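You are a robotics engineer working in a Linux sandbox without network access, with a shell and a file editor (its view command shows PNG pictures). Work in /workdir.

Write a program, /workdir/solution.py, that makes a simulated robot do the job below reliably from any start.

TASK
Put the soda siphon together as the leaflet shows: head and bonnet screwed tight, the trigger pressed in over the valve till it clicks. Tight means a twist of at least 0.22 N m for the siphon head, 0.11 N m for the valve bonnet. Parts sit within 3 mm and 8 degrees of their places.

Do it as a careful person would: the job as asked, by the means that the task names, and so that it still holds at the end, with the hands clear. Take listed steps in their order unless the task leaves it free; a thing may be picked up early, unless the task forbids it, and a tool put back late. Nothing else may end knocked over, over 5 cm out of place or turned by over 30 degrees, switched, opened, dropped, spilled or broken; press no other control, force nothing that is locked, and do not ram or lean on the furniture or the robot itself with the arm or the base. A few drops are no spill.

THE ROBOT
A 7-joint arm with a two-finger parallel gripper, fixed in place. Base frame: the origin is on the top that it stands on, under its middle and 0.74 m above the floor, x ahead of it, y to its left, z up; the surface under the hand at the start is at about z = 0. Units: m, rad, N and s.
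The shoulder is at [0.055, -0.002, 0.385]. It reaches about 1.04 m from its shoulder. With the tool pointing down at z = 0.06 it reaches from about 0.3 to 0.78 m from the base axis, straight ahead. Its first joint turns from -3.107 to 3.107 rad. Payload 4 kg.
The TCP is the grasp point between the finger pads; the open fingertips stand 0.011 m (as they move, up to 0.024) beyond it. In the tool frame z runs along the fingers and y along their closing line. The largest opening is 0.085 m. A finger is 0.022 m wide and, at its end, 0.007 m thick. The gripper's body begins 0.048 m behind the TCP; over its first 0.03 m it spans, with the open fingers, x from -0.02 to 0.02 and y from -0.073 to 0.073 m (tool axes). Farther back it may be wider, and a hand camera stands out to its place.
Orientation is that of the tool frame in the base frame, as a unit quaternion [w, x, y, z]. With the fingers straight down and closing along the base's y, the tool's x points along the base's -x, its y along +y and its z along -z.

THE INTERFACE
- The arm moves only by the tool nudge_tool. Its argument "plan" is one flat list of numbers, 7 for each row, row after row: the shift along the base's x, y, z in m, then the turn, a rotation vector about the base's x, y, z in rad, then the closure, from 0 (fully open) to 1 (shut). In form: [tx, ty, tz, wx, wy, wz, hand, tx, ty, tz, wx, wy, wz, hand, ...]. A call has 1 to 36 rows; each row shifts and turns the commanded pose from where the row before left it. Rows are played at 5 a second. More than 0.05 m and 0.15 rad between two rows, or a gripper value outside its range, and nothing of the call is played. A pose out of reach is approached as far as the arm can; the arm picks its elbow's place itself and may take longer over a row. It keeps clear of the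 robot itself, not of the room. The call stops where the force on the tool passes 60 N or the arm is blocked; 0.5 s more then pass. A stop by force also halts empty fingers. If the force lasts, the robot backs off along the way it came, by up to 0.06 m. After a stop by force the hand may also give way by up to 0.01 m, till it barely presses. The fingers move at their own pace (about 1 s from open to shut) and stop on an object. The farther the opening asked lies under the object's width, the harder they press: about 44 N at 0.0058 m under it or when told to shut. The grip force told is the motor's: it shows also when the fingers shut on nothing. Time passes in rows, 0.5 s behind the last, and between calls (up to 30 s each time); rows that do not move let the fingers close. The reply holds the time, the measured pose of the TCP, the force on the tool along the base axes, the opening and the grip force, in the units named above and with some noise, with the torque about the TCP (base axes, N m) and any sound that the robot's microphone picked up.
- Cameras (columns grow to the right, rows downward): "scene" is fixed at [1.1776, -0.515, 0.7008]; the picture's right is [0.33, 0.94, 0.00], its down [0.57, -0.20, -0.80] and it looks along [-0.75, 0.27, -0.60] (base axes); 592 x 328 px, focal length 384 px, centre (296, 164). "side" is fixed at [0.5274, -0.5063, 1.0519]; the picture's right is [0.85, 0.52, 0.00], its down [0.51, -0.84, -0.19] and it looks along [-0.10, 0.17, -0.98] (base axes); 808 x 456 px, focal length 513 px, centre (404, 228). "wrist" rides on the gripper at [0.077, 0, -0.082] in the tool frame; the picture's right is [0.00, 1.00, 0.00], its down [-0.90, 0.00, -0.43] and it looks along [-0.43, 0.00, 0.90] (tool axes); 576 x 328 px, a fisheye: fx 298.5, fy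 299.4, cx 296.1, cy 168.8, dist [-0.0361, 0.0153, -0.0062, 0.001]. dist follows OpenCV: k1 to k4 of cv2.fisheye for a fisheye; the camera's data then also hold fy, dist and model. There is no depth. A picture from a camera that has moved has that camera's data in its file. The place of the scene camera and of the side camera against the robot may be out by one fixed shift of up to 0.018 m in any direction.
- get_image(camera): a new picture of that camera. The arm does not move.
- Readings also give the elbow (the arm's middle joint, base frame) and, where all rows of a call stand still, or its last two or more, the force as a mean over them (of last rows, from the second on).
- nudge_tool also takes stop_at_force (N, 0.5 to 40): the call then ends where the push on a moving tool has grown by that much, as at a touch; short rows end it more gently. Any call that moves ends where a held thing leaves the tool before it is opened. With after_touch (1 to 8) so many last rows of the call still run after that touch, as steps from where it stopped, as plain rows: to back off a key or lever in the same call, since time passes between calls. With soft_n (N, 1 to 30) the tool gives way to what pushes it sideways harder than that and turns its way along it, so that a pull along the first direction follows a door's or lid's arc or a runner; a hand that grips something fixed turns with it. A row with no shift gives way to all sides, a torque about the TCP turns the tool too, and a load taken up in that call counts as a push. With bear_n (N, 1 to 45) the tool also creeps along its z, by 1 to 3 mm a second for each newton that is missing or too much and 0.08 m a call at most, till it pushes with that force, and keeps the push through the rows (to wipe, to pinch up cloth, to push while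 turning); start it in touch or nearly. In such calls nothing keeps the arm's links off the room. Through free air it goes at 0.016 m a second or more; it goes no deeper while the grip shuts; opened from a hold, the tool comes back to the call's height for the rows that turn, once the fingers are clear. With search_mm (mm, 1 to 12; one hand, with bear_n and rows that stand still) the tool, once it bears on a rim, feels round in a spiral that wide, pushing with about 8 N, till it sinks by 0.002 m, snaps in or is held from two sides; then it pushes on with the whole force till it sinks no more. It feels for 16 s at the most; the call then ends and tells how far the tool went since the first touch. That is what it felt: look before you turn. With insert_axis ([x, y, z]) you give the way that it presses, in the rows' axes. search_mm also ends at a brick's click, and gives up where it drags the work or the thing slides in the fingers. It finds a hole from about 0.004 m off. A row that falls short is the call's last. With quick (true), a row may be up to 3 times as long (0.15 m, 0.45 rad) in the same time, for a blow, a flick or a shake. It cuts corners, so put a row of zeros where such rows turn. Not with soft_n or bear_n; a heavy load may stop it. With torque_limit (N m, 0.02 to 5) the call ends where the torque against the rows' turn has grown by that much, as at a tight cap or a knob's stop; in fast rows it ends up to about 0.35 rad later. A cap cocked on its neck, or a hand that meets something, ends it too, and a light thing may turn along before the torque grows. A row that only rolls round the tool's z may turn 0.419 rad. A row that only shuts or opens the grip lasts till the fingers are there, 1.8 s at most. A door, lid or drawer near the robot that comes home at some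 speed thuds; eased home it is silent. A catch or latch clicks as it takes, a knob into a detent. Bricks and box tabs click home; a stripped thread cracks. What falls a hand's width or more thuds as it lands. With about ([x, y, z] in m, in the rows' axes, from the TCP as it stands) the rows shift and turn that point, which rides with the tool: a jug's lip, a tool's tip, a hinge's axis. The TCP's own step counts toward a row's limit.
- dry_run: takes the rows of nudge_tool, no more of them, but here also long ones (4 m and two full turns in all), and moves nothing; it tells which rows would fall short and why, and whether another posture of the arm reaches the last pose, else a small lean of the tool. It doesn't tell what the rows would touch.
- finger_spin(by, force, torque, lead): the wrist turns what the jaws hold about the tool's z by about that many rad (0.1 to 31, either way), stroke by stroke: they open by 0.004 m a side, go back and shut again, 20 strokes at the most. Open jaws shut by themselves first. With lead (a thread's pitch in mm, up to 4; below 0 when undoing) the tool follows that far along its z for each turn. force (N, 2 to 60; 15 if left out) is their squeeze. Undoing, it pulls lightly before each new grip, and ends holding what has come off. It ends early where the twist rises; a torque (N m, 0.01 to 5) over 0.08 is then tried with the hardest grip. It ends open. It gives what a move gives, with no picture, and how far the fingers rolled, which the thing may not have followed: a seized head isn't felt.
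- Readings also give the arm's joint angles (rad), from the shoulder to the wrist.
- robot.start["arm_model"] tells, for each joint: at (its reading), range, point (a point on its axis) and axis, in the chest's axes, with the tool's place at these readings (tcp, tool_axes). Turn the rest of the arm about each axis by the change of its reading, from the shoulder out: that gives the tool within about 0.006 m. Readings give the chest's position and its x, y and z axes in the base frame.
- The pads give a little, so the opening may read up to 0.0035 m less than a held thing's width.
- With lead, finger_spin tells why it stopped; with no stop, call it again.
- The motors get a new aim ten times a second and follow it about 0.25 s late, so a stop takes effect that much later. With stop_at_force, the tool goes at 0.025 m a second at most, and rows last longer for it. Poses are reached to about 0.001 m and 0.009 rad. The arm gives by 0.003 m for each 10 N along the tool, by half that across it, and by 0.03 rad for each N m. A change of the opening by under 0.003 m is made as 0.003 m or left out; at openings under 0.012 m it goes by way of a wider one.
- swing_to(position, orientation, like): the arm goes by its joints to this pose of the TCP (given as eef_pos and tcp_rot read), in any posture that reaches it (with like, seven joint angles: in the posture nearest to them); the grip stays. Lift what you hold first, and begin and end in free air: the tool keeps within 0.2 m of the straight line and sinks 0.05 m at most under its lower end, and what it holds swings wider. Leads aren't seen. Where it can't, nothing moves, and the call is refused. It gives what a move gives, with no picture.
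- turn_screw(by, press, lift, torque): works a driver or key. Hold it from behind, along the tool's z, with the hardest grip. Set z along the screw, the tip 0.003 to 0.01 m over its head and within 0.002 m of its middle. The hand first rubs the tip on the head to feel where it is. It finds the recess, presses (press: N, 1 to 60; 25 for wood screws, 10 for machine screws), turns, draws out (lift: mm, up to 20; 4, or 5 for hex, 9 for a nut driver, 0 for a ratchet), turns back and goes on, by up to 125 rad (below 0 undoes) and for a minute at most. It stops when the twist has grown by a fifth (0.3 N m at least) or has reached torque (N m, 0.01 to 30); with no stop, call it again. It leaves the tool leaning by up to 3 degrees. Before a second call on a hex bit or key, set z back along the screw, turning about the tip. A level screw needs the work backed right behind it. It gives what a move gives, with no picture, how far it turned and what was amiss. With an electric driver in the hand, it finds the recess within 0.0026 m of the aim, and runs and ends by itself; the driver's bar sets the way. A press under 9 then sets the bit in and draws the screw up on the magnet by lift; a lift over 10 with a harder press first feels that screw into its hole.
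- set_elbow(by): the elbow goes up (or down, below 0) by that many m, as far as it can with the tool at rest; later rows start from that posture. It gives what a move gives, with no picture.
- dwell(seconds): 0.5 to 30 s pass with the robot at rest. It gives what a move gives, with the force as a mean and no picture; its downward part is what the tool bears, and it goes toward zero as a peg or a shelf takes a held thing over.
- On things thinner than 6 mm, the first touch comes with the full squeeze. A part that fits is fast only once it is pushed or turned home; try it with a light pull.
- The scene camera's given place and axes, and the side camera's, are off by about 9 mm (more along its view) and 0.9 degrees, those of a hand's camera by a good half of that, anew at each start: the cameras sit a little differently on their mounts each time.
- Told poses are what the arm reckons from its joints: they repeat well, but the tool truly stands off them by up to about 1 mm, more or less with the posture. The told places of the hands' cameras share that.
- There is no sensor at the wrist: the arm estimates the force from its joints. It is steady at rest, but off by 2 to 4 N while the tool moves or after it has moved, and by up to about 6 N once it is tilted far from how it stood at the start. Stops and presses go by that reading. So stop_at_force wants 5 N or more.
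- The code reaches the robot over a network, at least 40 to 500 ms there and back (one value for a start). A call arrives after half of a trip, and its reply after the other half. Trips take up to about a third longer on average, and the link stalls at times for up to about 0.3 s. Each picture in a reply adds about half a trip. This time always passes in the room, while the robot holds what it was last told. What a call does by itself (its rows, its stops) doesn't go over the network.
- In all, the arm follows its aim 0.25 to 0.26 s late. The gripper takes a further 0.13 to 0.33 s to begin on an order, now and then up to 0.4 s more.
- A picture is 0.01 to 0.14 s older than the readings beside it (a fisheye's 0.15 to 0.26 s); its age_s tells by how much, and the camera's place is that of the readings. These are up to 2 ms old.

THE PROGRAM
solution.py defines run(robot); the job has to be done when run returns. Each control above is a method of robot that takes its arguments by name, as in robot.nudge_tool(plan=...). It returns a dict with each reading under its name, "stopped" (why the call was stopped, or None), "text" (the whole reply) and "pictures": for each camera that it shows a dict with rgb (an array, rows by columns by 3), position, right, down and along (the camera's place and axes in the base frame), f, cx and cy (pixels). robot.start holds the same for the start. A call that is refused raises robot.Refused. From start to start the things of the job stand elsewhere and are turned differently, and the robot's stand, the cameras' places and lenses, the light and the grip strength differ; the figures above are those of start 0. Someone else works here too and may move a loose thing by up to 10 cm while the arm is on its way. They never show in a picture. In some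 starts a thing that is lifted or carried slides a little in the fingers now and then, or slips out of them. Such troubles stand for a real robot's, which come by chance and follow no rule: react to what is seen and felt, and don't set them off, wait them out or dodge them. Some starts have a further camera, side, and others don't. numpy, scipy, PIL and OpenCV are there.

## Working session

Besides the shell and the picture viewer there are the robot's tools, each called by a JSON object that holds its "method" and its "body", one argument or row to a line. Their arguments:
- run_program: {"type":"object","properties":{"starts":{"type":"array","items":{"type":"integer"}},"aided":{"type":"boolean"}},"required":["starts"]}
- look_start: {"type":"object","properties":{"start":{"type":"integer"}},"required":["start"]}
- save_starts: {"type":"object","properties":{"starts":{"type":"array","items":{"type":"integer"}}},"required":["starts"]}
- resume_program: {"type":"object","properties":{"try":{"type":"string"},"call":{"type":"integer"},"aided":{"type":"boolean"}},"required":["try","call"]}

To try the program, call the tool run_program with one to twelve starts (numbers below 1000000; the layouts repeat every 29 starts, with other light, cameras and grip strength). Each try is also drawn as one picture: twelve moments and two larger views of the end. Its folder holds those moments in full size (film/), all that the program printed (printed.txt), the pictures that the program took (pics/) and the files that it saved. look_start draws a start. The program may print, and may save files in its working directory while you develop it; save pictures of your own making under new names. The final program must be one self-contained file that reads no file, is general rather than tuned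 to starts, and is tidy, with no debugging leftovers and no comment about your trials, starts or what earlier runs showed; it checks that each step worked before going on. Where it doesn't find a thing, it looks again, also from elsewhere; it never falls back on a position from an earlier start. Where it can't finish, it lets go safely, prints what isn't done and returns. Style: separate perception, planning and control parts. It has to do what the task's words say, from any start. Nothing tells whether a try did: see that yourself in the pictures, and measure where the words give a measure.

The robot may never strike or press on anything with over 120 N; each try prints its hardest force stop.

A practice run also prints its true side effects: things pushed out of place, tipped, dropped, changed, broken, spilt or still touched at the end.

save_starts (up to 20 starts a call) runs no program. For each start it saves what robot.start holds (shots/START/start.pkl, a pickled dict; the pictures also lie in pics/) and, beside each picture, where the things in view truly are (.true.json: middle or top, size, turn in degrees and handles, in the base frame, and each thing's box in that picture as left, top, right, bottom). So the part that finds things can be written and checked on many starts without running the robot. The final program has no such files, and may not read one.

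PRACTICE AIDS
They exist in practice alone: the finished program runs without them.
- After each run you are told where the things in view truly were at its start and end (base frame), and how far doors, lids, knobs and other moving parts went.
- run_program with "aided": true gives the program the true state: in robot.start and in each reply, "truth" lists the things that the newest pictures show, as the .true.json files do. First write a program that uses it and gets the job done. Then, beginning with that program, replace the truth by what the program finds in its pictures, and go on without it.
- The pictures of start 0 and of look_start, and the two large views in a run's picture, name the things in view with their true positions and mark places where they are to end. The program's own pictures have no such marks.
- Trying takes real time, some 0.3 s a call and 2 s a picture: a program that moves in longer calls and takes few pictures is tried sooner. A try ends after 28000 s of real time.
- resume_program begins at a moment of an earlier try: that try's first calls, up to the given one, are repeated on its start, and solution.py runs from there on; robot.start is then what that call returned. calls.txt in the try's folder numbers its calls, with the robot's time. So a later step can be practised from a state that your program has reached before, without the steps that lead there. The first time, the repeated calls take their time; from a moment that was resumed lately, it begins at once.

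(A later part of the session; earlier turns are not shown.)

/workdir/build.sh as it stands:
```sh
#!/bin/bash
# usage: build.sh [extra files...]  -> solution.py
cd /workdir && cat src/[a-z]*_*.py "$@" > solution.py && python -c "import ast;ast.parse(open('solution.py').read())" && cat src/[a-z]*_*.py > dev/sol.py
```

```bash
cd /workdir && cat src/e3_job.py
```

```text
class Fitter:
    """Picks parts up and sets them into their places."""

    def __init__(self, arm, mover, lookout):
        self.arm, self.mover, self.lookout, self.world = arm, mover, lookout, lookout.world

    def pick(self, transfer):
        arm, grip, part = self.arm, transfer.grip, transfer.grip.part
        planned = self.world.things[part.name].pose
        arm.set_opening(grip.hold.opening)
        self.mover.travel(transfer.source @ grip.tool @ shift(0, 0, -BACK_OFF), transfer.pick_posture)
        source = self.lookout.confirm(part) @ inverse(planned) @ transfer.source
        is_low = lowest_point(source @ grip.tool, grip.hold.width, margin=0) < part.shape.lowest(source) + 4 * MM
        is_slight = grip.hold.width < 7 * MM or transfer.lift == DRAG_LIFT
        arm.take(source @ grip.tool, grip.hold, BACK_OFF - 10 * MM, skim=is_low and is_slight)
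        arm.grip = replace(grip, tool=centred(inverse(source) @ arm.pose, grip.hold))
        del self.world.things[part.name]
        arm.rise(transfer.lift)

    def align(self, target, base):
        """The tool pose that has the held part at a target on a base, by a fresh look at both."""
        arm, part = self.arm, self.arm.grip.part
        view = self.lookout.view()
        held = self.lookout.held(view)
        arm.grip = replace(arm.grip, tool=inverse(held.pose) @ arm.pose)
        if part.name != "trigger":
            target = pose(turned(held.pose, rotvec_onto(held.pose[:3, 2], target[:3, 2]))[:3, :3], target[:3, 3])
        return shift(self.lookout.drift(base, [view], [held]) if base else 0 * Z) @ target @ arm.grip.tool

    def carry(self, transfer, rise, base):
        """Brings the held part over its target and lines it up. Gives the tool pose that sets it down."""
        arm = self.arm
        self.mover.travel(shift(0, 0, rise) @ transfer.target @ arm.grip.tool, transfer.place_posture)
        for _ in range(3):
            tool = self.align(transfer.target, base)
            above = shift(0, 0, rise) @ tool
            correction = separation(above, arm.pose)
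            arm.move(above, step=3 * MM, turn_step=0.04)
            if correction < 2 * MM:
                break
        return tool

    def let_go(self, on_siphon):
        arm, grip = self.arm, self.arm.grip
        self.world.things[grip.part.name] = Thing(grip.part.shape, arm.held, 0 if on_siphon else 3 * MM)
        withdraw = arm.withdraw_warily if grip.hold.overhung and on_siphon else arm.withdraw
        withdraw(grip.hold.loose, grip.way_out)

    def lay_down(self, transfer):
        """Sets the held part down on the table."""
        self.arm.feel_to(shift(0, 0, -0.5 * MM) @ self.carry(transfer, LAY_RISE, None))
        self.let_go(on_siphon=False)

    def drag(self, transfer):
        """Draws the held part along, just above the table, and sets it down."""
        arm = self.arm
        arm.feel_to(shift((transfer.target - transfer.source)[:3, 3]) @ arm.aim, step=5 * MM, force=8)
        arm.feel_to(shift(0, 0, -max(arm.grip.part.shape.lowest(arm.held), 1 * MM)) @ arm.aim)
        self.let_go(on_siphon=False)

    def insert(self, transfer, base):
        """Lowers the held part onto a base, feeling round for the hole if it catches on the rim."""
        arm, part = self.arm, self.arm.grip.part
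        is_trigger = part.name == "trigger"
        entered = part.highest - part.release if is_trigger else 4.5 * MM
        for search in (3, 4, 5):
            tool = self.carry(transfer, part.rise, base)
            short = arm.feel_to(shift(0, 0, -1 * MM) @ tool)
            if short > entered:
                short = arm.feel_to(shift(0, 0, -1 * MM) @ tool, force=7)
            if short > entered:
                arm.bear_down(8, 2, search_mm=search)
                short = arm.pose[2, 3] - tool[2, 3]
            if short < entered:
                if is_trigger:
                    arm.press_to_click()
                return self.let_go(on_siphon=True)
            arm.rise(tool[2, 3] + part.rise - arm.pose[2, 3])
        raise Setback("it doesn't go in")


class Fastener:
    """Presses and screws home the parts that have been set on the siphon, working from straight above."""

    WRIST_LIMIT = 2.75
    HEAD_PITCH = 2 * MM
    HEAD_LEAD = radians(22)     # how far a head turns past the yaw that it was started at

    def __init__(self, arm, mover, lookout, handler):
        self.arm, self.mover, self.lookout, self.handler = arm, mover, lookout, handler
        self.planner, self.world = handler.planner, lookout.world
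        self.head_started = False

    def come_over(self, point, opening, yaws, twist=0):
        """Brings the hand over a point, with room for a twist of the wrist. Gives the tool pose at the point."""
        arm, choices = self.arm, []
        for yaw in yaws:
            tool = shift(point) @ pointing_down(yaw)
            found = self.planner.posture([tool @ shift(0, 0, -BACK_OFF), tool], arm.joints)
            if found:
                choices.append((found[0] + 2 * max(0, abs(found[1][6] - twist) - self.WRIST_LIMIT), tool, found[1]))
        if not choices:
            raise Setback("it can't be reached from above")
        _, tool, posture = min(choices, key=lambda choice: choice[0])
        arm.set_opening(opening)
        self.mover.travel(tool @ shift(0, 0, -BACK_OFF), posture)
        return tool

    def press_seal(self):
        """Pushes the seal down the tube's spigot with both fingertips, one of them on its high side."""
        arm, opening, things = self.arm, 16.5 * MM, self.world.things
        height = PARTS["seal"].seat + 2 * SEAL.half[2] + fingertip(opening)
        across = atan2(things["seal"].pose[1, 2], things["seal"].pose[0, 2]) + pi / 2
        tool = self.come_over([*things["bottle"].middle[:2], height], opening, across + circle(2))
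        tool = shift(self.lookout.drift("bottle", [self.lookout.view()])) @ tool
        arm.move(shift(0, 0, 24 * MM) @ tool)
        if arm.feel_to(shift(0, 0, -2 * MM) @ tool, force=10) > 3.5 * MM:
            arm.bear_down(20, 2)
        arm.rise(BACK_OFF)

    def press_trigger(self):
        """Pushes on the trigger, over its peg, with the shut fingertips until it clicks."""
        arm, trigger = self.arm, self.world.things["trigger"]
        top = apply(trigger.pose, TRIGGER.vertices[:, 2].max() * Z)
        tool = self.come_over(top + fingertip(0) * Z, 0, yaw_of(trigger.pose) + circle(4))
        arm.move(shift(0, 0, 12 * MM) @ tool)
        arm.feel_to(shift(0, 0, -6 * MM) @ tool)
        arm.press_to_click()
        arm.rise(BACK_OFF)

    @cached_property
    def head_start(self):
        """The yaw to start the head at, so that it ends where the trigger can be brought to its socket."""
        things, trigger, yaws = self.world.things, PARTS["trigger"], circle(24)
        side_up = np.sign(things["trigger"].pose[2, 1]) if "trigger" in things else 0
        axis, head = shift(*things["bottle"].pose[:2, 3], 0), things.get("head")
        costs = []
        for yaw in yaws:
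            things["head"] = Thing(HEAD, axis @ shift(0, 0, PARTS["head"].seat) @ turn(Z, yaw), 0)
            socket = axis @ shift(0, 0, trigger.release) @ turn(Z, yaw) @ shift(TRIGGER_SOCKET)
            costs.append(self.handler.sideways_cost(trigger, socket, self.arm.joints))
        things["head"] = head
        total = 0
        for side, cost in ((1, np.array(costs)), (-1, np.roll(costs, 12))):
            total = total + (1 if side == side_up else 0.3) * (cost + 0.5 * (np.roll(cost, 1) + np.roll(cost, -1)))
        return yaws[total.argmin()] + self.HEAD_LEAD

    def head_grip(self):
        """Where the TCP is while the fingers have the head by its body."""
        return self.world.things["head"].pose[:3, 3] + (HEAD_BODY.low + fingertip(HEAD_BODY.width)) * Z

    def aim_head(self, angle):
        """Lifts the gripped head off its thread, turns it and sets it on again."""
        arm, head, seated = self.arm, self.world.things["head"], self.arm.aim
        arm.grip = Grip(PARTS["head"], HEAD_BODY, inverse(head.pose) @ arm.pose)
        if arm.feel_to(shift(0, 0, 10 * MM) @ seated, force=12) < 3 * MM:
            head.pose = head.pose @ turn(Z, -arm.roll(angle, 0.13, torque_limit=0.6))
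        arm.feel_to(pose(turned(arm.aim, rotvec_onto(arm.aim[:3, 2], -Z))[:3, :3], seated[:3, 3] - 1 * MM * Z))
        arm.grip = None

    def turn_head(self, angle, step, **options):
        """Turns the gripped head clockwise, stroke by stroke. Tells whether the twist stopped it."""
        arm, head = self.arm, self.world.things["head"]
        while angle > 0.05:
            room = self.WRIST_LIMIT + arm.joints[6]
            if room < min(angle, 1.0):
                tool = shift(self.head_grip()) @ pointing_down(yaw_of(arm.pose) + pi)
                arm.set_opening(HEAD_BODY.opening)
                arm.rise(26 * MM)
                arm.roll(-pi, 0.35)
                arm.take(tool, HEAD_BODY, 22 * MM)
                continue
            done = arm.roll(min(room, angle), step, **options)
            height = max(head.pose[2, 3] - self.HEAD_PITCH * done / (2 * pi), PARTS["head"].seat)
            head.pose = shift(*head.pose[:2, 3], height) @ turn(Z, yaw_of(head.pose) - done)
            if "torque" in arm.stopped:
                return True
            if arm.stopped or done < 0.02:
                raise Setback(f"it doesn't turn ({arm.stopped})")
            angle -= done
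        return False

    def screw_head(self):
        """Turns the head down until the twist rises, then slowly on until it is well tight."""
        arm, yaw = self.arm, yaw_of(self.world.things["head"].pose)
        amiss = 0 if self.head_started else wrap(yaw - self.head_start)
        arm.take(self.come_over(self.head_grip(), HEAD_BODY.opening, yaw + circle(2), amiss), HEAD_BODY, 22 * MM)
        with arm.withdrawing(HEAD_BODY.opening):
            if abs(amiss) > radians(9):
                self.aim_head(amiss)
            self.head_started = True
            for _ in range(4):
                if not self.turn_head(10 * pi, 0.13, bear_n=6, torque_limit=0.45):
                    break
                if self.turn_head(0.8, 0.03, torque_limit=0.6):
                    return
            raise Setback("it doesn't come tight")

    def screw_bonnet(self):
        """Starts the bonnet with a push, then spins it until the twist has stopped two calls running."""
        arm, bonnet = self.arm, self.world.things["bonnet"]
        hold = PARTS["bonnet"].holds[0]
        point = bonnet.pose[:3, 3] + (hold.low + 2 * MM + fingertip(hold.width)) * Z
        arm.take(self.come_over(point, hold.opening, circle(8), pi), hold, 22 * MM)
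        with arm.withdrawing(hold.opening):
            arm.roll(min(pi, self.WRIST_LIMIT + arm.joints[6]), 0.13, bear_n=6, torque_limit=0.45)
            stops = 0
            for _ in range(6):
                arm.spin(by=8, force=15, torque=0.18, lead=1)
                stops = stops + 1 if "torque" in arm.stopped else 0
                if stops == 2:
                    return
            raise Setback("it doesn't come tight")


class Job:
    """The steps of the leaflet."""

    TRIES, SEARCHES = 12, 2
    AWKWARD = 4.5               # the cost of a transfer over which a way by the table may be the safer one

    def __init__(self, robot):
        self.arm, self.world = Arm(robot), World()
        self.planner = Planner(Kinematics(robot.start), self.world)
        self.mover, self.handler = Mover(self.arm, self.planner), Handler(self.planner)
        self.lookout = Lookout(self.arm, self.mover, self.planner)
        self.fitter = Fitter(self.arm, self.mover, self.lookout)
        self.fastener = Fastener(self.arm, self.mover, self.lookout, self.handler)
        self.loose, self.failed_picks = list(PARTS.values()), 0

    @property
    def base(self):
        """What the next part goes onto."""
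        return "bottle" if PARTS["head"] in self.loose else "head"

    def place_of(self, part, height):
        T = self.world.things[self.base].pose
        upright = shift(*T[:2, 3], height) @ turn(Z, yaw_of(T))
        return upright @ shift(TRIGGER_SOCKET) if part.name == "trigger" else upright

    def assemble(self):
        self.mover.rise_clear()
        self.lookout.survey()
        for part in PARTS.values():
            self.mount(part)
            self.loose.remove(part)

    def mount(self, part):
        """Fits a part. Each round begins with where the part is seen to be, and takes it on from there."""
        fasten = {"seal": self.fastener.press_seal, "head": self.fastener.screw_head,
                  "bonnet": self.fastener.screw_bonnet, "trigger": self.fastener.press_trigger}.get(part.name)
        is_screwed = part.name in ("head", "bonnet")
        at_siphon, fastenings, searches = False, 0, 0
        for _ in range(self.TRIES):
            try:
                if self.arm.grip:
                    self.put_aside()
                    at_siphon = False
                state = self.state_of(part) if at_siphon else "loose"
                is_fast = self.arm.clicked if part.name == "trigger" else fastenings or not is_screwed
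                if state == "home" and is_fast:
                    return
                at_siphon = True
                if fasten and state in ("home", "set on") and (is_screwed or fastenings < 2):
                    fasten()
                    fastenings += 1
                else:
                    fastenings = 0
                    self.bring(part, seen=state != "loose")
            except Setback as setback:
                print(f"The {part.name}: {setback}.")
                at_siphon = self.may_be_on_siphon(part, setback)
                searches += isinstance(setback, Lost)
                if searches == self.SEARCHES:
                    break
        raise Setback(f"the {part.name} couldn't be fitted")

    def may_be_on_siphon(self, part, setback):
        """Whether a part was last known near the siphon's top, or is lost altogether."""
        thing = self.world.things.get(part.name)
        if thing is None and not isinstance(setback, Dropped):
            return True
        last = thing.middle if thing else self.arm.last_drop
        return last[2] > 0.1 and distance(last[:2], self.place_of(part, 0)[:2, 3]) < 0.08

    def state_of(self, part):
        """Whether a part is home on the siphon, only set on it, askew on it or loose."""
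        seat, known = self.place_of(part, part.seat), self.world.things.get(part.name)
        if known and part.name == "head":
            seat = pose(turn(Z, yaw_of(known.pose))[:3, :3], seat[:3, 3])
        thing = self.lookout.inspect(part, seat)
        if thing is None:
            return "loose"
        above_neck = max(0, PARTS["tube"].entry - part.seat) * Z * (part.name == "tube")
        offset, tilt = apply(thing.pose, above_neck) - apply(seat, above_neck), tilt_of(thing.pose)
        if hypot(*offset[:2]) > 3.5 * MM or tilt > part.most_lean or thing.pose[2, 3] > part.highest:
            return "askew"
        if part.name not in ("seal", "trigger"):
            upright = thing.pose[:3, 3] if part.name == "head" else seat[:3, 3] + offset[2] * Z
            self.world.things[part.name] = Thing(part.shape, shift(upright) @ turn(Z, yaw_of(thing.pose)), 0)
        return "home" if offset[2] < 2 * MM and tilt < radians(7) else "set on"

    def bring(self, part, seen):
        """Takes a part to its place on the siphon, by way of the table if no one grip does for both ends."""
        for _ in range(5):
            thing = self.world.things[part.name] if seen else self.lookout.locate(part, self.loose)
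            transfer, put = self.next_move(part, thing.pose)
            try:
                self.fitter.pick(transfer)
                self.failed_picks = 0
                if put is None:
                    return self.fitter.insert(transfer, "bonnet" if part.name == "trigger" else self.base)
                put(transfer)
            except Setback as setback:
                if not isinstance(setback, Dropped):
                    self.handler.misses[transfer.grip.style] += 1
                    self.failed_picks += self.arm.grip is None
                raise
            seen = False
        raise Setback("it doesn't come to lie so that it can be fitted")

    def next_move(self, part, source):
        """The transfer to make next, and how to put the part on the table unless it goes right onto the siphon."""
        handler, place, near = self.handler, self.place_of(part, part.release), self.arm.joints
        if part.name == "head":
            place = shift(place[:3, 3]) @ turn(Z, self.fastener.head_start)
        yaws = circle(1 if part.name == "trigger" else 24)
        targets = np.array([place @ turn(Z, yaw) for yaw in yaws])
        direct = handler.transfer(part, source, targets, 0.4 * (yaws > 0) * (part.name == "head"), part.rise, near)
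        moves = [(direct.cost, direct, None)] if direct else []
        if (not direct or direct.cost > self.AWKWARD) and (spots := self.free_spots(part)):
            stopover = handler.stopover(part, source, spots, targets, part.rise, near)
            moves += [(stopover.cost + 0.5, stopover, self.fitter.lay_down)] if stopover else []
        if (not moves or self.failed_picks % 3 == 2) and part.shape.lowest(source) < 1.5 * BOARD_TOP:
            dragging = handler.dragging(part, source, near)
            moves += [(0, dragging, self.fitter.drag)] if dragging else []
        if not moves:
            raise Setback("no way was found to take it")
        return min(moves, key=lambda move: move[0])[1:]

    def free_spots(self, part):
        """Places on the bare table, well within reach and away from its edge, with room for a part and the hand."""
        world, table = self.world, self.world.table
        spots = [radius * heading(azimuth)
                 for radius in np.arange(0.36, 0.68, 0.03) for azimuth in np.arange(-1.6, 1.6, 0.06)]
        spots = [spot for spot in spots if table.depth(spot) > 0.07 and world.room_at(spot, part) > 0.04
                 and table.bare_share(spot, 0.06) > 0.85]
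        return spaced(sorted(spots, key=lambda spot: -world.openness(spot, part)), 0.1)[:6]

    def put_aside(self):
        """Lays the held part down on a free spot."""
        spots = self.free_spots(self.arm.grip.part)[:3]
        transfer = spots and self.handler.laying(self.arm.grip, spots, self.arm.joints)
        if not transfer:
            raise Setback("no way was found to lay it down")
        self.fitter.lay_down(transfer)

    def leave(self):
        """Lays down whatever is held, and takes the hand clear."""
        if self.arm.grip:
            with suppress(Setback):
                self.put_aside()
        if self.arm.grip:
            with suppress(Setback), self.arm.withdrawing(self.arm.grip.hold.opening):
                self.arm.feel_to(shift(0, 0, -self.arm.grip.part.shape.lowest(self.arm.held)) @ self.arm.aim, 8 * MM)
        with suppress(Setback):
            self.mover.rise_clear()


def run(robot):
    job = Job(robot)
    try:
        job.assemble()
        print("The siphon is put together.")
    except Setback as setback:
        print(f"Not finished: {setback}. Still to be fitted: {', '.join(part.name for part in job.loose)}.")
    job.leave()
```

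```bash
cd /workdir && cat src/e1_arm.py src/e2_lookout.py
```

```text
# ----------------------------------------------------------------------------------------------
# Control
# ----------------------------------------------------------------------------------------------

class Setback(Exception):
    """A step went wrong in a way that another try may mend."""


class Dropped(Setback):
    """The held part left the fingers."""


class Lost(Setback):
    """A part wasn't found anywhere on the table."""


class Refusal(Setback):
    """The robot wouldn't make a move."""


class Arm:
    """The robot's moves, in absolute poses."""

    MOST_ROWS = 34
    STILL = np.zeros(6)

    def __init__(self, robot):
        self.robot, self.reading = robot, robot.start
        self.aim, self.opening = self.pose, self.width
        self.grip, self.last_drop = None, self.pose[:3, 3]
        self.clicked = False    # since the fingers last took hold of something

    @property
    def pose(self):
        w, x, y, z = self.reading["tcp_rot"]
        return pose(Rotation.from_quat([x, y, z, w]).as_matrix(), self.reading["eef_pos"])

    @property
    def joints(self):
        return np.array(self.reading["joint angles"])

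    @property
    def width(self):
        return min(self.reading["width"], FULL_OPENING)

    @property
    def stopped(self):
        return self.reading["stopped"] or ""

    @property
    def held(self):
        """The pose of the part in the hand."""
        return self.pose @ inverse(self.grip.tool)

    def grips(self, hold, tolerance):
        """Whether the fingers press on something about as wide as a hold."""
        return -tolerance < self.width - hold.width < 0.6 * tolerance and self.reading["grip_force"] > 1

    def _call(self, control, aim, **arguments):
        """Makes a move. Where the tool didn't get to its aim, the aim is where it is."""
        try:
            self.reading = control(**arguments)
        except self.robot.Refused as refusal:
            raise Refusal(f"the robot refused a move ({refusal})") from None
        self.clicked |= any(sound in str(self.reading.get("heard")) for sound in ("snap", "click"))
        self.aim = self.pose if separation(self.pose, aim) > 2 * MM or self.stopped else aim
        if self.grip and ("left the tool" in self.stopped or not self.grips(self.grip.hold, 5 * MM)):
            self.last_drop, self.grip = apply(self.held, self.grip.part.shape.middle), None
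            raise Dropped("it slipped out of the fingers")

    def play(self, steps, aim=None, **options):
        """Plays rows of shifts and turns at the present opening."""
        closure = float(np.clip(1 - self.opening / FULL_OPENING, 0, 1))
        plan = [float(number) for step in steps for number in (*step, closure)]
        self._call(self.robot.nudge_tool, self.aim if aim is None else aim, plan=plan, **options)

    def move(self, T, step=15 * MM, turn_step=0.1, **options):
        """Goes straight to a pose, by rows of about these lengths."""
        way = np.r_[T[:3, 3] - self.aim[:3, 3], rotvec_between(self.aim, T)]
        rows = max(np.linalg.norm(way[:3]) / step, np.linalg.norm(way[3:]) / turn_step)
        rows = int(np.clip(np.ceil(rows), 1, self.MOST_ROWS))
        self.play([way / rows] * rows + [self.STILL] * (not options), T, **options)

    def feel_to(self, T, step=2 * MM, force=6):
        """Goes toward a pose until it touches something. Tells how far short it ended."""
        way = unit(T[:3, 3] - self.aim[:3, 3])
        self.move(T, step, 0.03, stop_at_force=force)
        return (T[:3, 3] - self.pose[:3, 3]) @ way

    def rise(self, height):
        self.move(shift(0, 0, height) @ self.aim, step=10 * MM)

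    def roll(self, angle, step, **options):
        """Turns the downward tool on the spot, clockwise for an angle over 0. Tells how far it turned."""
        rows, wrist, yaw = int(np.ceil(abs(angle) / step)), self.joints[6], yaw_of(self.pose)
        for batch in np.array_split(range(rows), 1 + rows // self.MOST_ROWS):
            row = np.r_[0, 0, 0, self.aim[:3, 2] * angle / rows]
            self.play([row] * len(batch), turned(self.aim, row[3:] * len(batch)), **options)
            if self.stopped:
                break
        roughly = wrist - self.joints[6]
        return roughly + wrap(yaw - yaw_of(self.pose) - roughly)

    def bear_down(self, force, seconds, **options):
        self.play([self.STILL] * int(5 * seconds), bear_n=force, insert_axis=[0, 0, -1], **options)

    def press_to_click(self):
        """Bears down harder and harder until something has clicked."""
        for force in (12, 25, 38, 45):
            if not self.clicked:
                self.bear_down(force, 3)

    def spin(self, **arguments):
        self._call(self.robot.finger_spin, self.aim, **arguments)
        self.aim, self.opening = self.pose, self.width

    def swing(self, T, like):
        """Goes to a pose by the joints. Tells whether the robot found a way. Where it is stopped, it goes back."""
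        def go(goal, joints):
            x, y, z, w = Rotation.from_matrix(goal[:3, :3]).as_quat()
            self._call(self.robot.swing_to, goal, position=goal[:3, 3].tolist(), orientation=[w, x, y, z],
                       like=joints.tolist())

        start = self.pose, self.joints
        try:
            go(T, like)
        except Refusal:
            return False
        if self.stopped or separation(self.pose, T) > 4 * MM:
            go(*start)
            raise Setback("the arm met something on its way")
        return True

    def set_opening(self, opening):
        if abs(opening - self.opening) > 0.5 * MM:
            self.opening = opening
            self.play([self.STILL])

    def take(self, tool, hold, approach, skim=False):
        """Feels its way to a tool pose over the last stretch, and closes the fingers on a hold there.

        To skim, the fingertips first find the top under them, and close just above it.
        """
        self.clicked = False
        try:
            self.move(tool @ shift(0, 0, -approach))
            if self.feel_to(tool, step=4 * MM) > 2.5 * MM:
                raise Setback("the fingers met something on their way to it")
            if skim:
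                self.feel_to(shift(0, 0, -8 * MM) @ tool, step=0.8 * MM)
                self.move(shift(0, 0, 0.3 * MM + fingertip(hold.width) - fingertip(hold.opening)) @ self.pose)
            self.set_opening(hold.squeeze)
            if not self.grips(hold, 3.5 * MM):
                raise Setback(f"the fingers closed to {self.width / MM:.1f} mm on it")
        except Setback:
            self.withdraw(hold.opening)
            raise

    def withdraw(self, opening, way=-BACK_OFF * Z):
        """Lets go and leaves by a shift in the tool's frame."""
        self.grip = None
        self.set_opening(opening)
        self.move(self.aim @ shift(way), step=10 * MM)

    def withdraw_warily(self, opening, way):
        """The same, but where a finger snags, the hand goes back and opens wider."""
        self.grip, start = None, self.aim
        for wider in mm(0, 8):
            self.set_opening(opening + wider)
            if self.feel_to(start @ shift(way), step=5 * MM, force=7) < 10 * MM:
                return
            self.move(start, step=5 * MM)
        self.withdraw(FULL_OPENING, way)

    @contextmanager
    def withdrawing(self, opening):
        """However the work within ends, the hand then lets go and backs off."""
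        try:
            yield
        finally:
            self.withdraw(opening)

    def picture(self, camera):
        return self.robot.get_image(camera=camera)["pictures"][camera]


class Mover:
    """Takes the arm through free air along planned ways."""

    def __init__(self, arm, planner):
        self.arm, self.planner = arm, planner

    def rise_clear(self):
        """Takes the hand straight up, to above everything on the table."""
        self.arm.rise(max(0, 0.38 - self.arm.pose[2, 3]))

    def travel(self, T, posture=None):
        """Takes the tool to a pose. Where a swing is refused, it goes that stretch straight, or finds another way."""
        arm, planner = self.arm, self.planner
        if posture is None:
            found = planner.posture([T], arm.joints)
            if not found:
                raise Setback("a pose is out of reach")
            posture = found[1]
        goal, detour = planner.kinematics.solve(T, posture), False
        for _ in range(5):
            steps = planner.path(arm.joints, goal, arm.width, arm.grip, detour)
            if steps is None:
                break
            for step, q in [*steps[:-1], (T, steps[-1][1] if steps else goal)]:
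                if q is None or not arm.swing(step, q):
                    is_near = q is not None and separation(arm.pose, T) < 0.15
                    detour = not (is_near and self.go_straight(T)) and not self.go_straight(step)
                    if detour or q is not None:
                        break
            if separation(arm.pose, T) < 5 * MM:
                return
        raise Setback("no free way was found")

    def go_straight(self, T):
        """Takes the tool straight to a pose if that way is free. Tells whether it got there."""
        arm = self.arm
        if self.planner.is_line_free(arm.pose, T, arm.width, arm.grip):
            arm.move(T, step=20 * MM)
        return separation(arm.pose, T) < 5 * MM


class Lookout:
    """Takes the hand camera round, and keeps the world up to date with what it sees."""

    ASLANT, CLOSE, WIDE = (0.16, (0.7, 0.5, 0.9)), (0.18, (0.5, 0.3, 0.7)), (0.36, (0.25, 0.45))
    SURVEY = [(-0.27, -0.03), (0.27, -0.03)]
    FARTHER = [(0, -0.14), (0, 0.1), (-0.3, 0.2), (0.3, 0.2), (-0.48, -0.1), (0.48, -0.1), (-0.5, 0.2), (0.5, 0.2)]

    def __init__(self, arm, mover, planner):
        self.arm, self.mover, self.planner, self.world = arm, mover, planner, planner.world
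        self.finder, self.mount = Finder(self.world), np.eye(4)
        self.bench = None       # under the bottle, its y axis toward the wall

    def view(self):
        return View(self.arm.picture("wrist"), self.mount, Thing(finger_shape(self.arm.width), self.arm.pose))

    def views_from(self, poses):
        """A view from each of the tool poses that can be reached."""
        views = []
        for T in poses:
            with suppress(Setback):
                self.mover.travel(T)
                views.append(self.view())
        return views

    def look_at(self, target, gap, slants, count, skip=(), views=()):
        """Some views, and this many more of a point, from unlike directions; from farther off if need be."""
        arm, views = self.arm, list(views)
        for _ in range(count):
            others = [unit(view.eye - target) for view in views]
            choices = (self.planner.viewpoints(target, gap + more, slants, arm.joints, arm.width, others, skip)
                       for more in (0, 0.05, 0.1, 0.16))
            for T, posture in (choice for ranked in choices for choice in itertools.islice(ranked, 3)):
                with suppress(Setback):
                    self.mover.travel(T, posture)
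                    views.append(self.view())
                    break
        return views

    def look_round(self, middle, height, side_step=0):
        """Views down on a point, from all round it."""
        outward = atan2(middle[1], middle[0])
        yaws = np.radians([135, 45, -45, -135]) * (1 if self.arm.joints[6] > 0 else -1)
        return self.views_from(shift(*middle[:2], height) @ pointing_down(outward + yaw) @ shift(0, side * side_step, 0)
                               for yaw, side in zip(yaws, (1, -1, 1, -1)))

    def bottle_guesses(self):
        """Where the bottle seems to stand: in the first pictures, then in new ones to all sides from higher up."""
        def best(views):
            found = sorted((self.finder.fixture("bottle", [view]) for view in views), key=lambda pair: -pair[1])
            return spaced([thing.middle for thing, quality in found if quality > PLAUSIBLE], 0.1)

        start = self.arm.robot.start
        yield from best(View(picture) for picture in start["pictures"].values())
        for yaw in circle(6):
            views = self.views_from([shift(*start["eef_pos"][:2], 0.45) @ pointing_down(yaw)])
            yield from best([*views, View(self.arm.picture("scene"))])

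    def find_siphon(self):
        """Finds the bottle and its holder, and by them how the hand camera sits. Gives the views."""
        for guess in self.bottle_guesses():
            views = self.look_round(guess, 0.34, side_step=0.06)
            found = [(view, *self.finder.fixture("bottle", [view])) for view in views]
            places = {view: thing.pose[:3, 3] for view, thing, quality in found if quality > SURE}
            if len(places) >= 3:
                break
        else:
            raise Setback("the bottle wasn't found")
        middle = np.mean(list(places.values()), axis=0)
        self.mount = shift(np.mean([(middle - place) @ view.pose[:3, :3] for view, place in places.items()], axis=0))
        bottle = self.world.things["bottle"] = Thing(BOTTLE, shift(middle))
        self.mount = calibrate([bottle], views, self.mount, (6, 4, 3, 2, 1.5))
        holder = self.world.things["holder"] = self.finder.fixture("holder", views, [bottle.middle])[0]
        self.mount = calibrate([bottle, holder], views, self.mount, (3, 2, 1.5, 1, 1))
        return views

    def find_leaflet(self, views):
        """Finds the leaflet: the tallest thing on the table, with the wall behind it."""
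        bottle, table = self.world.things["bottle"], self.world.table
        for azimuth in circle(6):
            table.update(views, [])
            table.trace()
            leaflet, quality = self.finder.fixture("leaflet", views)
            if quality > SURE and table.outline is not None:
                self.world.things["leaflet"] = replace(leaflet, slack=4 * MM)
                self.world.unknown_below = BOTTLE.vertices[:, 2].max()
                self.place_wall()
                return
            views = views + self.views_from([shift(bottle.middle + 0.3 * Z) @ pointing_down(azimuth)])
        raise Setback("the leaflet wasn't found")

    def place_wall(self):
        """Puts the wall along the table's edge behind the leaflet."""
        things, table = self.world.things, self.world.table
        table.trace()
        normal = table.side_toward(things["leaflet"].pose[:3, 1])
        ground = np.vstack([table.outline[:, 0], apply(things["leaflet"].pose, LEAFLET.vertices)[:, :2]])
        self.world.wall = normal, (ground @ normal[:2]).max()
        self.bench = shift(things["bottle"].pose[:3, 3]) @ turn(Z, atan2(-normal[0], normal[1]))

    def spots(self, offsets):
        """Places on the table at some offsets from the bottle, but for those at the robot's foot."""
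        places = (apply(self.bench, [*offset, 0]) for offset in offsets)
        return [place for place in places if hypot(*place[:2]) > 0.2]

    def look_over(self, place):
        """Wide views of a place on the table."""
        views = self.look_at(place + 30 * MM * Z, *self.WIDE, 2, skip=[*PARTS, *BOARDS])
        self.world.table.update(views, [self.world.things["leaflet"]])
        return views

    def survey(self):
        """Finds everything on the table."""
        things = self.world.things
        views = self.find_siphon()
        self.find_leaflet(views)
        views += self.look_round(things["bottle"].middle, 0.205)
        for spot in self.spots(self.SURVEY):
            views += self.look_over(spot)
        self.place_wall()
        self.mount = calibrate([things["bottle"], things["holder"]], views, self.mount, (2, 1.5, 1, 1, 1))
        if edge_match(things["bottle"], views, [things["holder"]]) < 0.5:
            raise Setback("the hand camera's pictures don't agree on the bottle")
        for spot in self.spots(self.FARTHER):
            if self.note_boards(views):
                break
            views += self.look_over(spot)
        for name in ("tube", "head", "trigger", "bonnet", "seal", "stem", "spring"):
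            self.note(PARTS[name], views)
        self.world.unknown_below = 0

    def note_boards(self, views):
        """Puts the boards in the world, the surer one first so that it isn't taken for the other. True for both."""
        things = self.world.things
        for name in BOARDS:
            things.pop(name, None)
        for _ in BOARDS:
            found = {name: self.finder.fixture(name, views) for name in BOARDS if name not in things}
            name, (board, quality) = max(found.items(), key=lambda item: item[1][1])
            if quality < SURE:
                return False
            things[name] = replace(board, slack=2 * MM)
        return True

    def note(self, part, views, near=None, radius=0.15, avoid=()):
        """Puts a loose part in the world where it seems to lie, or takes it out. Gives the quality."""
        thing, quality = self.finder.part(part, views, near, radius, avoid) if views else (None, -1)
        self.world.forget(part.name)
        if quality > PLAUSIBLE:
            self.world.things[part.name] = replace(thing, slack=3 * MM)
        return quality

    def locate(self, part, loose):
        """Finds a loose part anew and exactly, and checks on the other loose ones round it.

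        It looks first where the part was last known, then where it was last dropped, then all over the table.
        """
        things, mistakes = self.world.things, []
        spots = self.spots(self.SURVEY + self.FARTHER)
        last = things[part.name].middle if part.name in things else self.arm.last_drop
        for spot in [None, last * [1, 1, 0], *sorted(spots, key=lambda spot: distance(spot, last))]:
            if spot is not None:
                self.note(part, self.look_over(spot), avoid=mistakes)
            for _ in range(3):
                if part.name not in things:
                    break
                guess = things[part.name].middle
                views = self.look_at(guess, *self.CLOSE, 2, skip=(part.name, *BOARDS))
                if views and self.settle(part, views, guess):
                    self.refresh([other for other in loose if other is not part], views, guess)
                    self.world.doubtful.clear()
                    return things[part.name]
                if part.name not in things:
                    mistakes.append(guess)
        raise Lost("it wasn't found")

    def settle(self, part, views, guess):
        """Whether close views leave no doubt of where a part lies. If not, it is noted where it seems to be."""
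        things = self.world.things
        quality, least = self.note(part, views, guess), SURE
        if PLAUSIBLE < quality < SURE + 0.15 and distance(things[part.name].middle, guess) < 0.04:
            views = self.look_at(things[part.name].middle, *self.CLOSE, 1, (part.name, *BOARDS), views)
            quality, least = self.note(part, views, guess), PLAUSIBLE
        if quality > least and distance(things[part.name].middle, guess) < 0.05:
            return True
        if self.note(part, views[-1:], guess) < SURE:
            self.world.forget(part.name)
        return False

    def refresh(self, parts, views, middle):
        """Checks on those of some parts that were lying near a point."""
        for part in parts:
            thing = self.world.things.get(part.name)
            if thing and distance(thing.middle, middle) < 0.12:
                clues = self.finder.clues(part.name, part.shape, views)
                if clues.best_views(thing, 1) and clues.quality(clues.refine(thing.pose, FLAT)) < PLAUSIBLE:
                    self.note(part, views, thing.middle)

    def confirm(self, part):
        """The pose of a part that the hand is about to take, as seen from where the hand is."""
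        known = self.world.things[part.name]
        clues = self.finder.clues(part.name, part.shape, [self.view()])
        seen = clues.refine(known.pose, np.array([1 * MM, 1 * MM, 0, 0, 0, 0.02]))
        is_there = clues.quality(seen) > PLAUSIBLE or edge_match(seen, clues.views, clues.screens) > 0.5
        if not is_there or distance(seen.middle, known.middle) > 4 * MM:
            raise Setback("it no longer lies where it was seen")
        self.world.things[part.name] = seen
        return seen.pose

    def held(self, view):
        """The part in the hand, where a view shows it."""
        arm = self.arm
        return self.finder.in_hand(arm.grip.part, arm.held, arm.pose @ shift(0, 0, fingertip(arm.width) - 6 * MM), view)

    def drift(self, name, views, screens=()):
        """How far a thing stands from its known place, as the hand sees it now."""
        thing = self.world.things[name]
        screens = [*screens, *(other for other in self.world.things.values() if other is not thing)]
        spread = np.array([0.8 * MM, 0.8 * MM, 0.2 * MM, 0, 0, 0])
        return fit(thing, views, spread, (3, 2, 1.5, 1, 1), screens).middle - thing.middle

    def inspect(self, part, place):
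        """Looks whether a part is on the siphon. Puts it in the world as it is seen there, or takes it out."""
        things, views, in_valve = self.world.things, [], part.name in ("stem", "spring")
        top = apply(place, part.shape.vertices[:, 2].max() * Z)
        for least in (SURE + 0.1, PLAUSIBLE):
            views = self.look_at(top, *self.ASLANT, 3 if in_valve else 2, list(things), views)
            if not views:
                raise Setback("the siphon can't be looked at")
            if part.name == "bonnet":
                self.refit_head(views)
            if in_valve:
                thing = self.finder.in_valve(part, place, views)
            else:
                thing = self.finder.on_siphon(part, place, views, least)
            if thing:
                things[part.name] = replace(thing, slack=0)
                self.world.doubtful.clear()
                return thing
        self.world.forget(part.name)
        return None

    def refit_head(self, views):
        """Follows the head, which turns a little with the bottle in its holder."""
        things = self.world.things
        screens = [thing for name, thing in things.items() if name != "head"]
        spread = np.array([0.5 * MM, 0.5 * MM, 0, 0, 0, 0.1])
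        guesses = [Thing(HEAD, things["head"].pose @ turn(Z, yaw), 0) for yaw in np.radians([0, -7, -14, -21, 7])]
        fits = [fit(guess, views, spread, (4, 3, 2, 1.5, 1, 1), screens, guess.pose) for guess in guesses]
        things["head"] = max(fits, key=lambda head: edge_match(head, views, screens))
```

```bash
cd /workdir && cat dev/trace.py dev/drops.py
```

```text
# ---- development tracing (not part of the final program) ----
import pickle, time, traceback
_N={'dip tube':'tube','neck seal':'seal','siphon head':'head','valve stem':'stem','valve spring':'spring','valve bonnet':'bonnet','siphon trigger':'trigger','siphon bottle':'bottle','leaflet':'leaflet'}
_LOG=[]; _TRUTH={}; _J=[None]; _TAG=['']; _CALLS=[0]; _OUT=[]; _FULL=[]
np.set_printoptions(precision=1,suppress=True,linewidth=200)
def _p(*a): _OUT.append(' '.join(map(str,('[%d %ds]'%(_CALLS[0],_J[0].arm.reading['clock']),*a))))
class _Robot:
    def __init__(s,r): s._r=r; s.start=r.start; s.Refused=r.Refused
    def __getattr__(s,n):
        f=getattr(s._r,n)
        def g(**k):
            try: r=f(**k)
            except s._r.Refused as e: _p('REFUSED',n,str(e)[:10],'moved',np.round(k.get('like',[]),2).tolist(),'from',_J[0].arm.joints.round(2).tolist()); raise
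            _CALLS[0]+=1
            if n=='get_image':
                T={_N.get(t['name'],t['name']):t for t in r.get('truth') or []}
                _TRUTH.update({m:dict(t,at=len(_LOG)) for m,t in T.items()}); j=_J[0]
                _LOG.append(dict(pic=r['pictures'][k['camera']],cam=k['camera'],tool=j.arm.pose,q=j.arm.joints,width=j.arm.width,T=T,tag=_TAG[0],call=_CALLS[0],mount=j.lookout.mount,wall=j.world.wall,bench=j.lookout.bench,outline=j.world.table.outline,
                    things={m:(t.pose.copy(),t.slack) for m,t in j.world.things.items()},grip=j.arm.grip and (j.arm.grip.part.name,j.arm.grip.tool)))
            else:
                extra=[l[:110] for l in r['text'].split('\n') if l.startswith(('heard','stopped','fingers rolled','the tool went'))]
                opts={a:b for a,b in k.items() if a not in('plan','position','orientation','like','insert_axis')}
                _FULL.append(dict(call=_CALLS[0],n=n,k=k,tag=_TAG[0],r={a:b for a,b in r.items() if a not in('pictures','truth')}))
                if extra or (opts and 'stop_at_force' not in opts):
                    _J[0].arm.reading=r; _p('   ',_TAG[0],n[:5],','.join('%s=%s'%(a[:6],b) for a,b in opts.items()),np.array(r['eef_pos'])*1000,'F',r['contact_force'],'tz',r['wrist_torque'][2],'w%.1f'%(r['width']*1000),[e.split(';')[0].replace('the force on the tool changed by as much as was asked','force').replace('the torque grew by the amount asked','torque') for e in extra])
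            return r
        return g
def _err(name,T):
    t=_TRUTH.get(name)
    if not t: return ''
    sh=PARTS[name].shape if name in PARTS else FIXTURES[name]
    return 'err%s tilt %.0f/%d%s%s'%((apply(T,sh.middle)-t['centre'])*1000,np.degrees(tilt_of(T)),t['tilt'],' yaw %.0f/%d'%(np.degrees(yaw_of(T)),t['yaw']) if name in('head','trigger') else '','' if t['at']==len(_LOG)-1 else ' (old)')
def _wrap(cls,name,show=None):
    f=getattr(cls,name)
    def g(self,*a,**k):
        old=_TAG[0]; _TAG[0]=name+(':'+a[0].name if a and isinstance(a[0],Part) else ''); t0=time.process_time()
        try: r=f(self,*a,**k)
        except Setback as e:
            if not getattr(e,'told',0): _p('SETBACK in',name,e); e.told=1
            raise
        finally: _TAG[0]=old
        if show:
            m=show(self,r,*a,**k)
            if m: _p(name,m,*(['cpu %.0f'%(time.process_time()-t0)] if time.process_time()-t0>5 else []))
        return r
    setattr(cls,name,g)
_Q=[]
def _quality(self,thing,f=Clues.quality):
    _Q.append(f(self,thing)); return _Q[-1]
Clues.quality=_quality
_wrap(Lookout,'survey',lambda s,r:'mount %s %s missing %s'%(s.mount[:3,3]*1000,_err('bottle',s.world.things['bottle'].pose),[n for n in [*PARTS,*BOARDS] if n not in s.world.things]))
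_wrap(Lookout,'note',lambda s,r,p,v,*a,**k:'%s q%.2f n%d %s'%(p.name,r,len(v),_err(p.name,s.world.things[p.name].pose) if p.name in s.world.things else '-') if len(v)<8 or r<1 else '')
_wrap(Lookout,'locate',lambda s,r,p,l:'%s at %s'%(p.name,r.middle*1e3))
_wrap(Lookout,'confirm',lambda s,r,p:'q%.2f %s'%(_Q[-1],_err(p.name,r)))
def _held(s,r,v):
    a=s.arm; d=inverse(a.pose)@r.pose@a.grip.tool; c=(r.middle-apply(a.held,r.shape.middle))@a.pose[:3,:3]
    return '%s moved %s rot %s e%.2f %s'%(a.grip.part.name,c*1000,np.degrees(rotvec_between(np.eye(4),d)),edge_match(r,[v]),_err(a.grip.part.name,r.pose))
_wrap(Lookout,'held',_held)
_wrap(Lookout,'drift',lambda s,r,n,*a:'%s %s'%(n,r*1000))
_wrap(Lookout,'inspect')
_wrap(Lookout,'refit_head',lambda s,r,v:_err('head',s.world.things['head'].pose))
def _sip(s,r,p,e,v,least):
    q=s.clues(p.name,p.shape,v,True).quality(r) if r else _Q[-1]
    return '%s q%.2f '%(p.name,q)+('off %s %s'%((r.pose-e)[:3,3]*1000,_err(p.name,r.pose)) if r else 'NONE')
_wrap(Finder,'on_siphon',_sip)
_wrap(Job,'state_of',lambda s,r,p:'%s %s'%(p.name,r))
_wrap(Handler,'transfer',lambda s,r,p,*a,**k:'%s '%p.name+('a%.0f back%.0f up%.0f tilt%.0f g%.1f c%.1f'%(np.degrees(r.grip.style[0]),r.grip.style[1]*1e3,r.grip.style[2]*1e3,np.degrees(pi-tilt_of(r.source@r.grip.tool)),r.grip.cost,r.cost) if r else 'NONE'))
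_wrap(Handler,'stopover',lambda s,r,p,*a:'up %s'%r.target[2,:3] if r else 'NONE')
_wrap(Fitter,'pick',lambda s,r,t:'w%.1f f%.0f'%(s.arm.width*1000,s.arm.reading['grip_force']))
_wrap(Fitter,'let_go'); _wrap(Mover,'go_straight',lambda s,r,*a:'REFUSED -> %s'%r); _wrap(Planner,'path',lambda s,r,*a:'' if r is not None else 'NONE')
_wrap(Fitter,'insert',lambda s,r,t,*a:'z%.1f'%(s.world.things[t.grip.part.name].pose[2,3]*1000))
_wrap(Fastener,'aim_head',lambda s,r,a:'by %.0f'%np.degrees(a)); _wrap(Fastener,'screw_head',lambda s,r:'wanted %.0f'%np.degrees(wrap(s.head_start-s.HEAD_LEAD)))
for _n in ('press_seal','screw_bonnet','press_trigger'): _wrap(Fastener,_n)
for _n in ('bring','put_aside'): _wrap(Job,_n)
_wrap(Fitter,'lay_down'); _wrap(Fitter,'drag')
_wrap(Handler,'dragging',lambda s,r,p,*a:'lean%.0f w%.0f g%.1f c%.1f by %s'%(np.degrees(r.grip.style[0]),r.grip.hold.width*1e3,r.grip.cost,r.cost,(r.target-r.source)[:2,3]*1e3) if r else 'NONE')
_init=Job.__init__
def _newinit(self,robot): _J[0]=self; _init(self,robot)
Job.__init__=_newinit
_run=run
def run(robot):
    try: _run(_Robot(robot))
    except Exception: print(traceback.format_exc()[-1200:])
    finally:
        pickle.dump(_LOG,open('log.pkl','wb')); pickle.dump((_FULL,{a:b for a,b in robot.start.items() if a!='pictures'}),open('calls.pkl','wb')); open('trace.txt','w').write('\n'.join(_OUT)+'\n')


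# ---- practice only: lets parts fall, to exercise the recovery ----
_DROPPED=set(); _RNG=[None]; _swing=Arm.swing
def _dropping_swing(self,T,like):
    if _RNG[0] is None: _RNG[0]=np.random.default_rng(int(self.robot.start['pictures']['scene']['rgb'].sum()))
    ok=_swing(self,T,like)
    if ok and self.grip and self.grip.part.name not in _DROPPED and _RNG[0].random()<{'head':.1,'tube':.12}.get(self.grip.part.name,.25):
        _DROPPED.add(self.grip.part.name); _p('INJECTED drop',self.grip.part.name,self.pose[:3,3]*1000)
        self.set_opening(self.grip.hold.width+12*MM)
    return ok
Arm.swing=_dropping_swing
_mount=Job.mount
def _going_on(self,part):
    try: _mount(self,part)
    except Setback as e:
        print('GAVE UP',part.name)
        if part.name in('head','tube'): raise
Job.mount=_going_on
```

```bash
cd /workdir && ./build.sh dev/trace.py dev/drops.py && df -h /workdir | tail -1 && du -sh runs
```

```text
/dev/vda        252G  4.5G   77G   6% /
2.9G	runs
```

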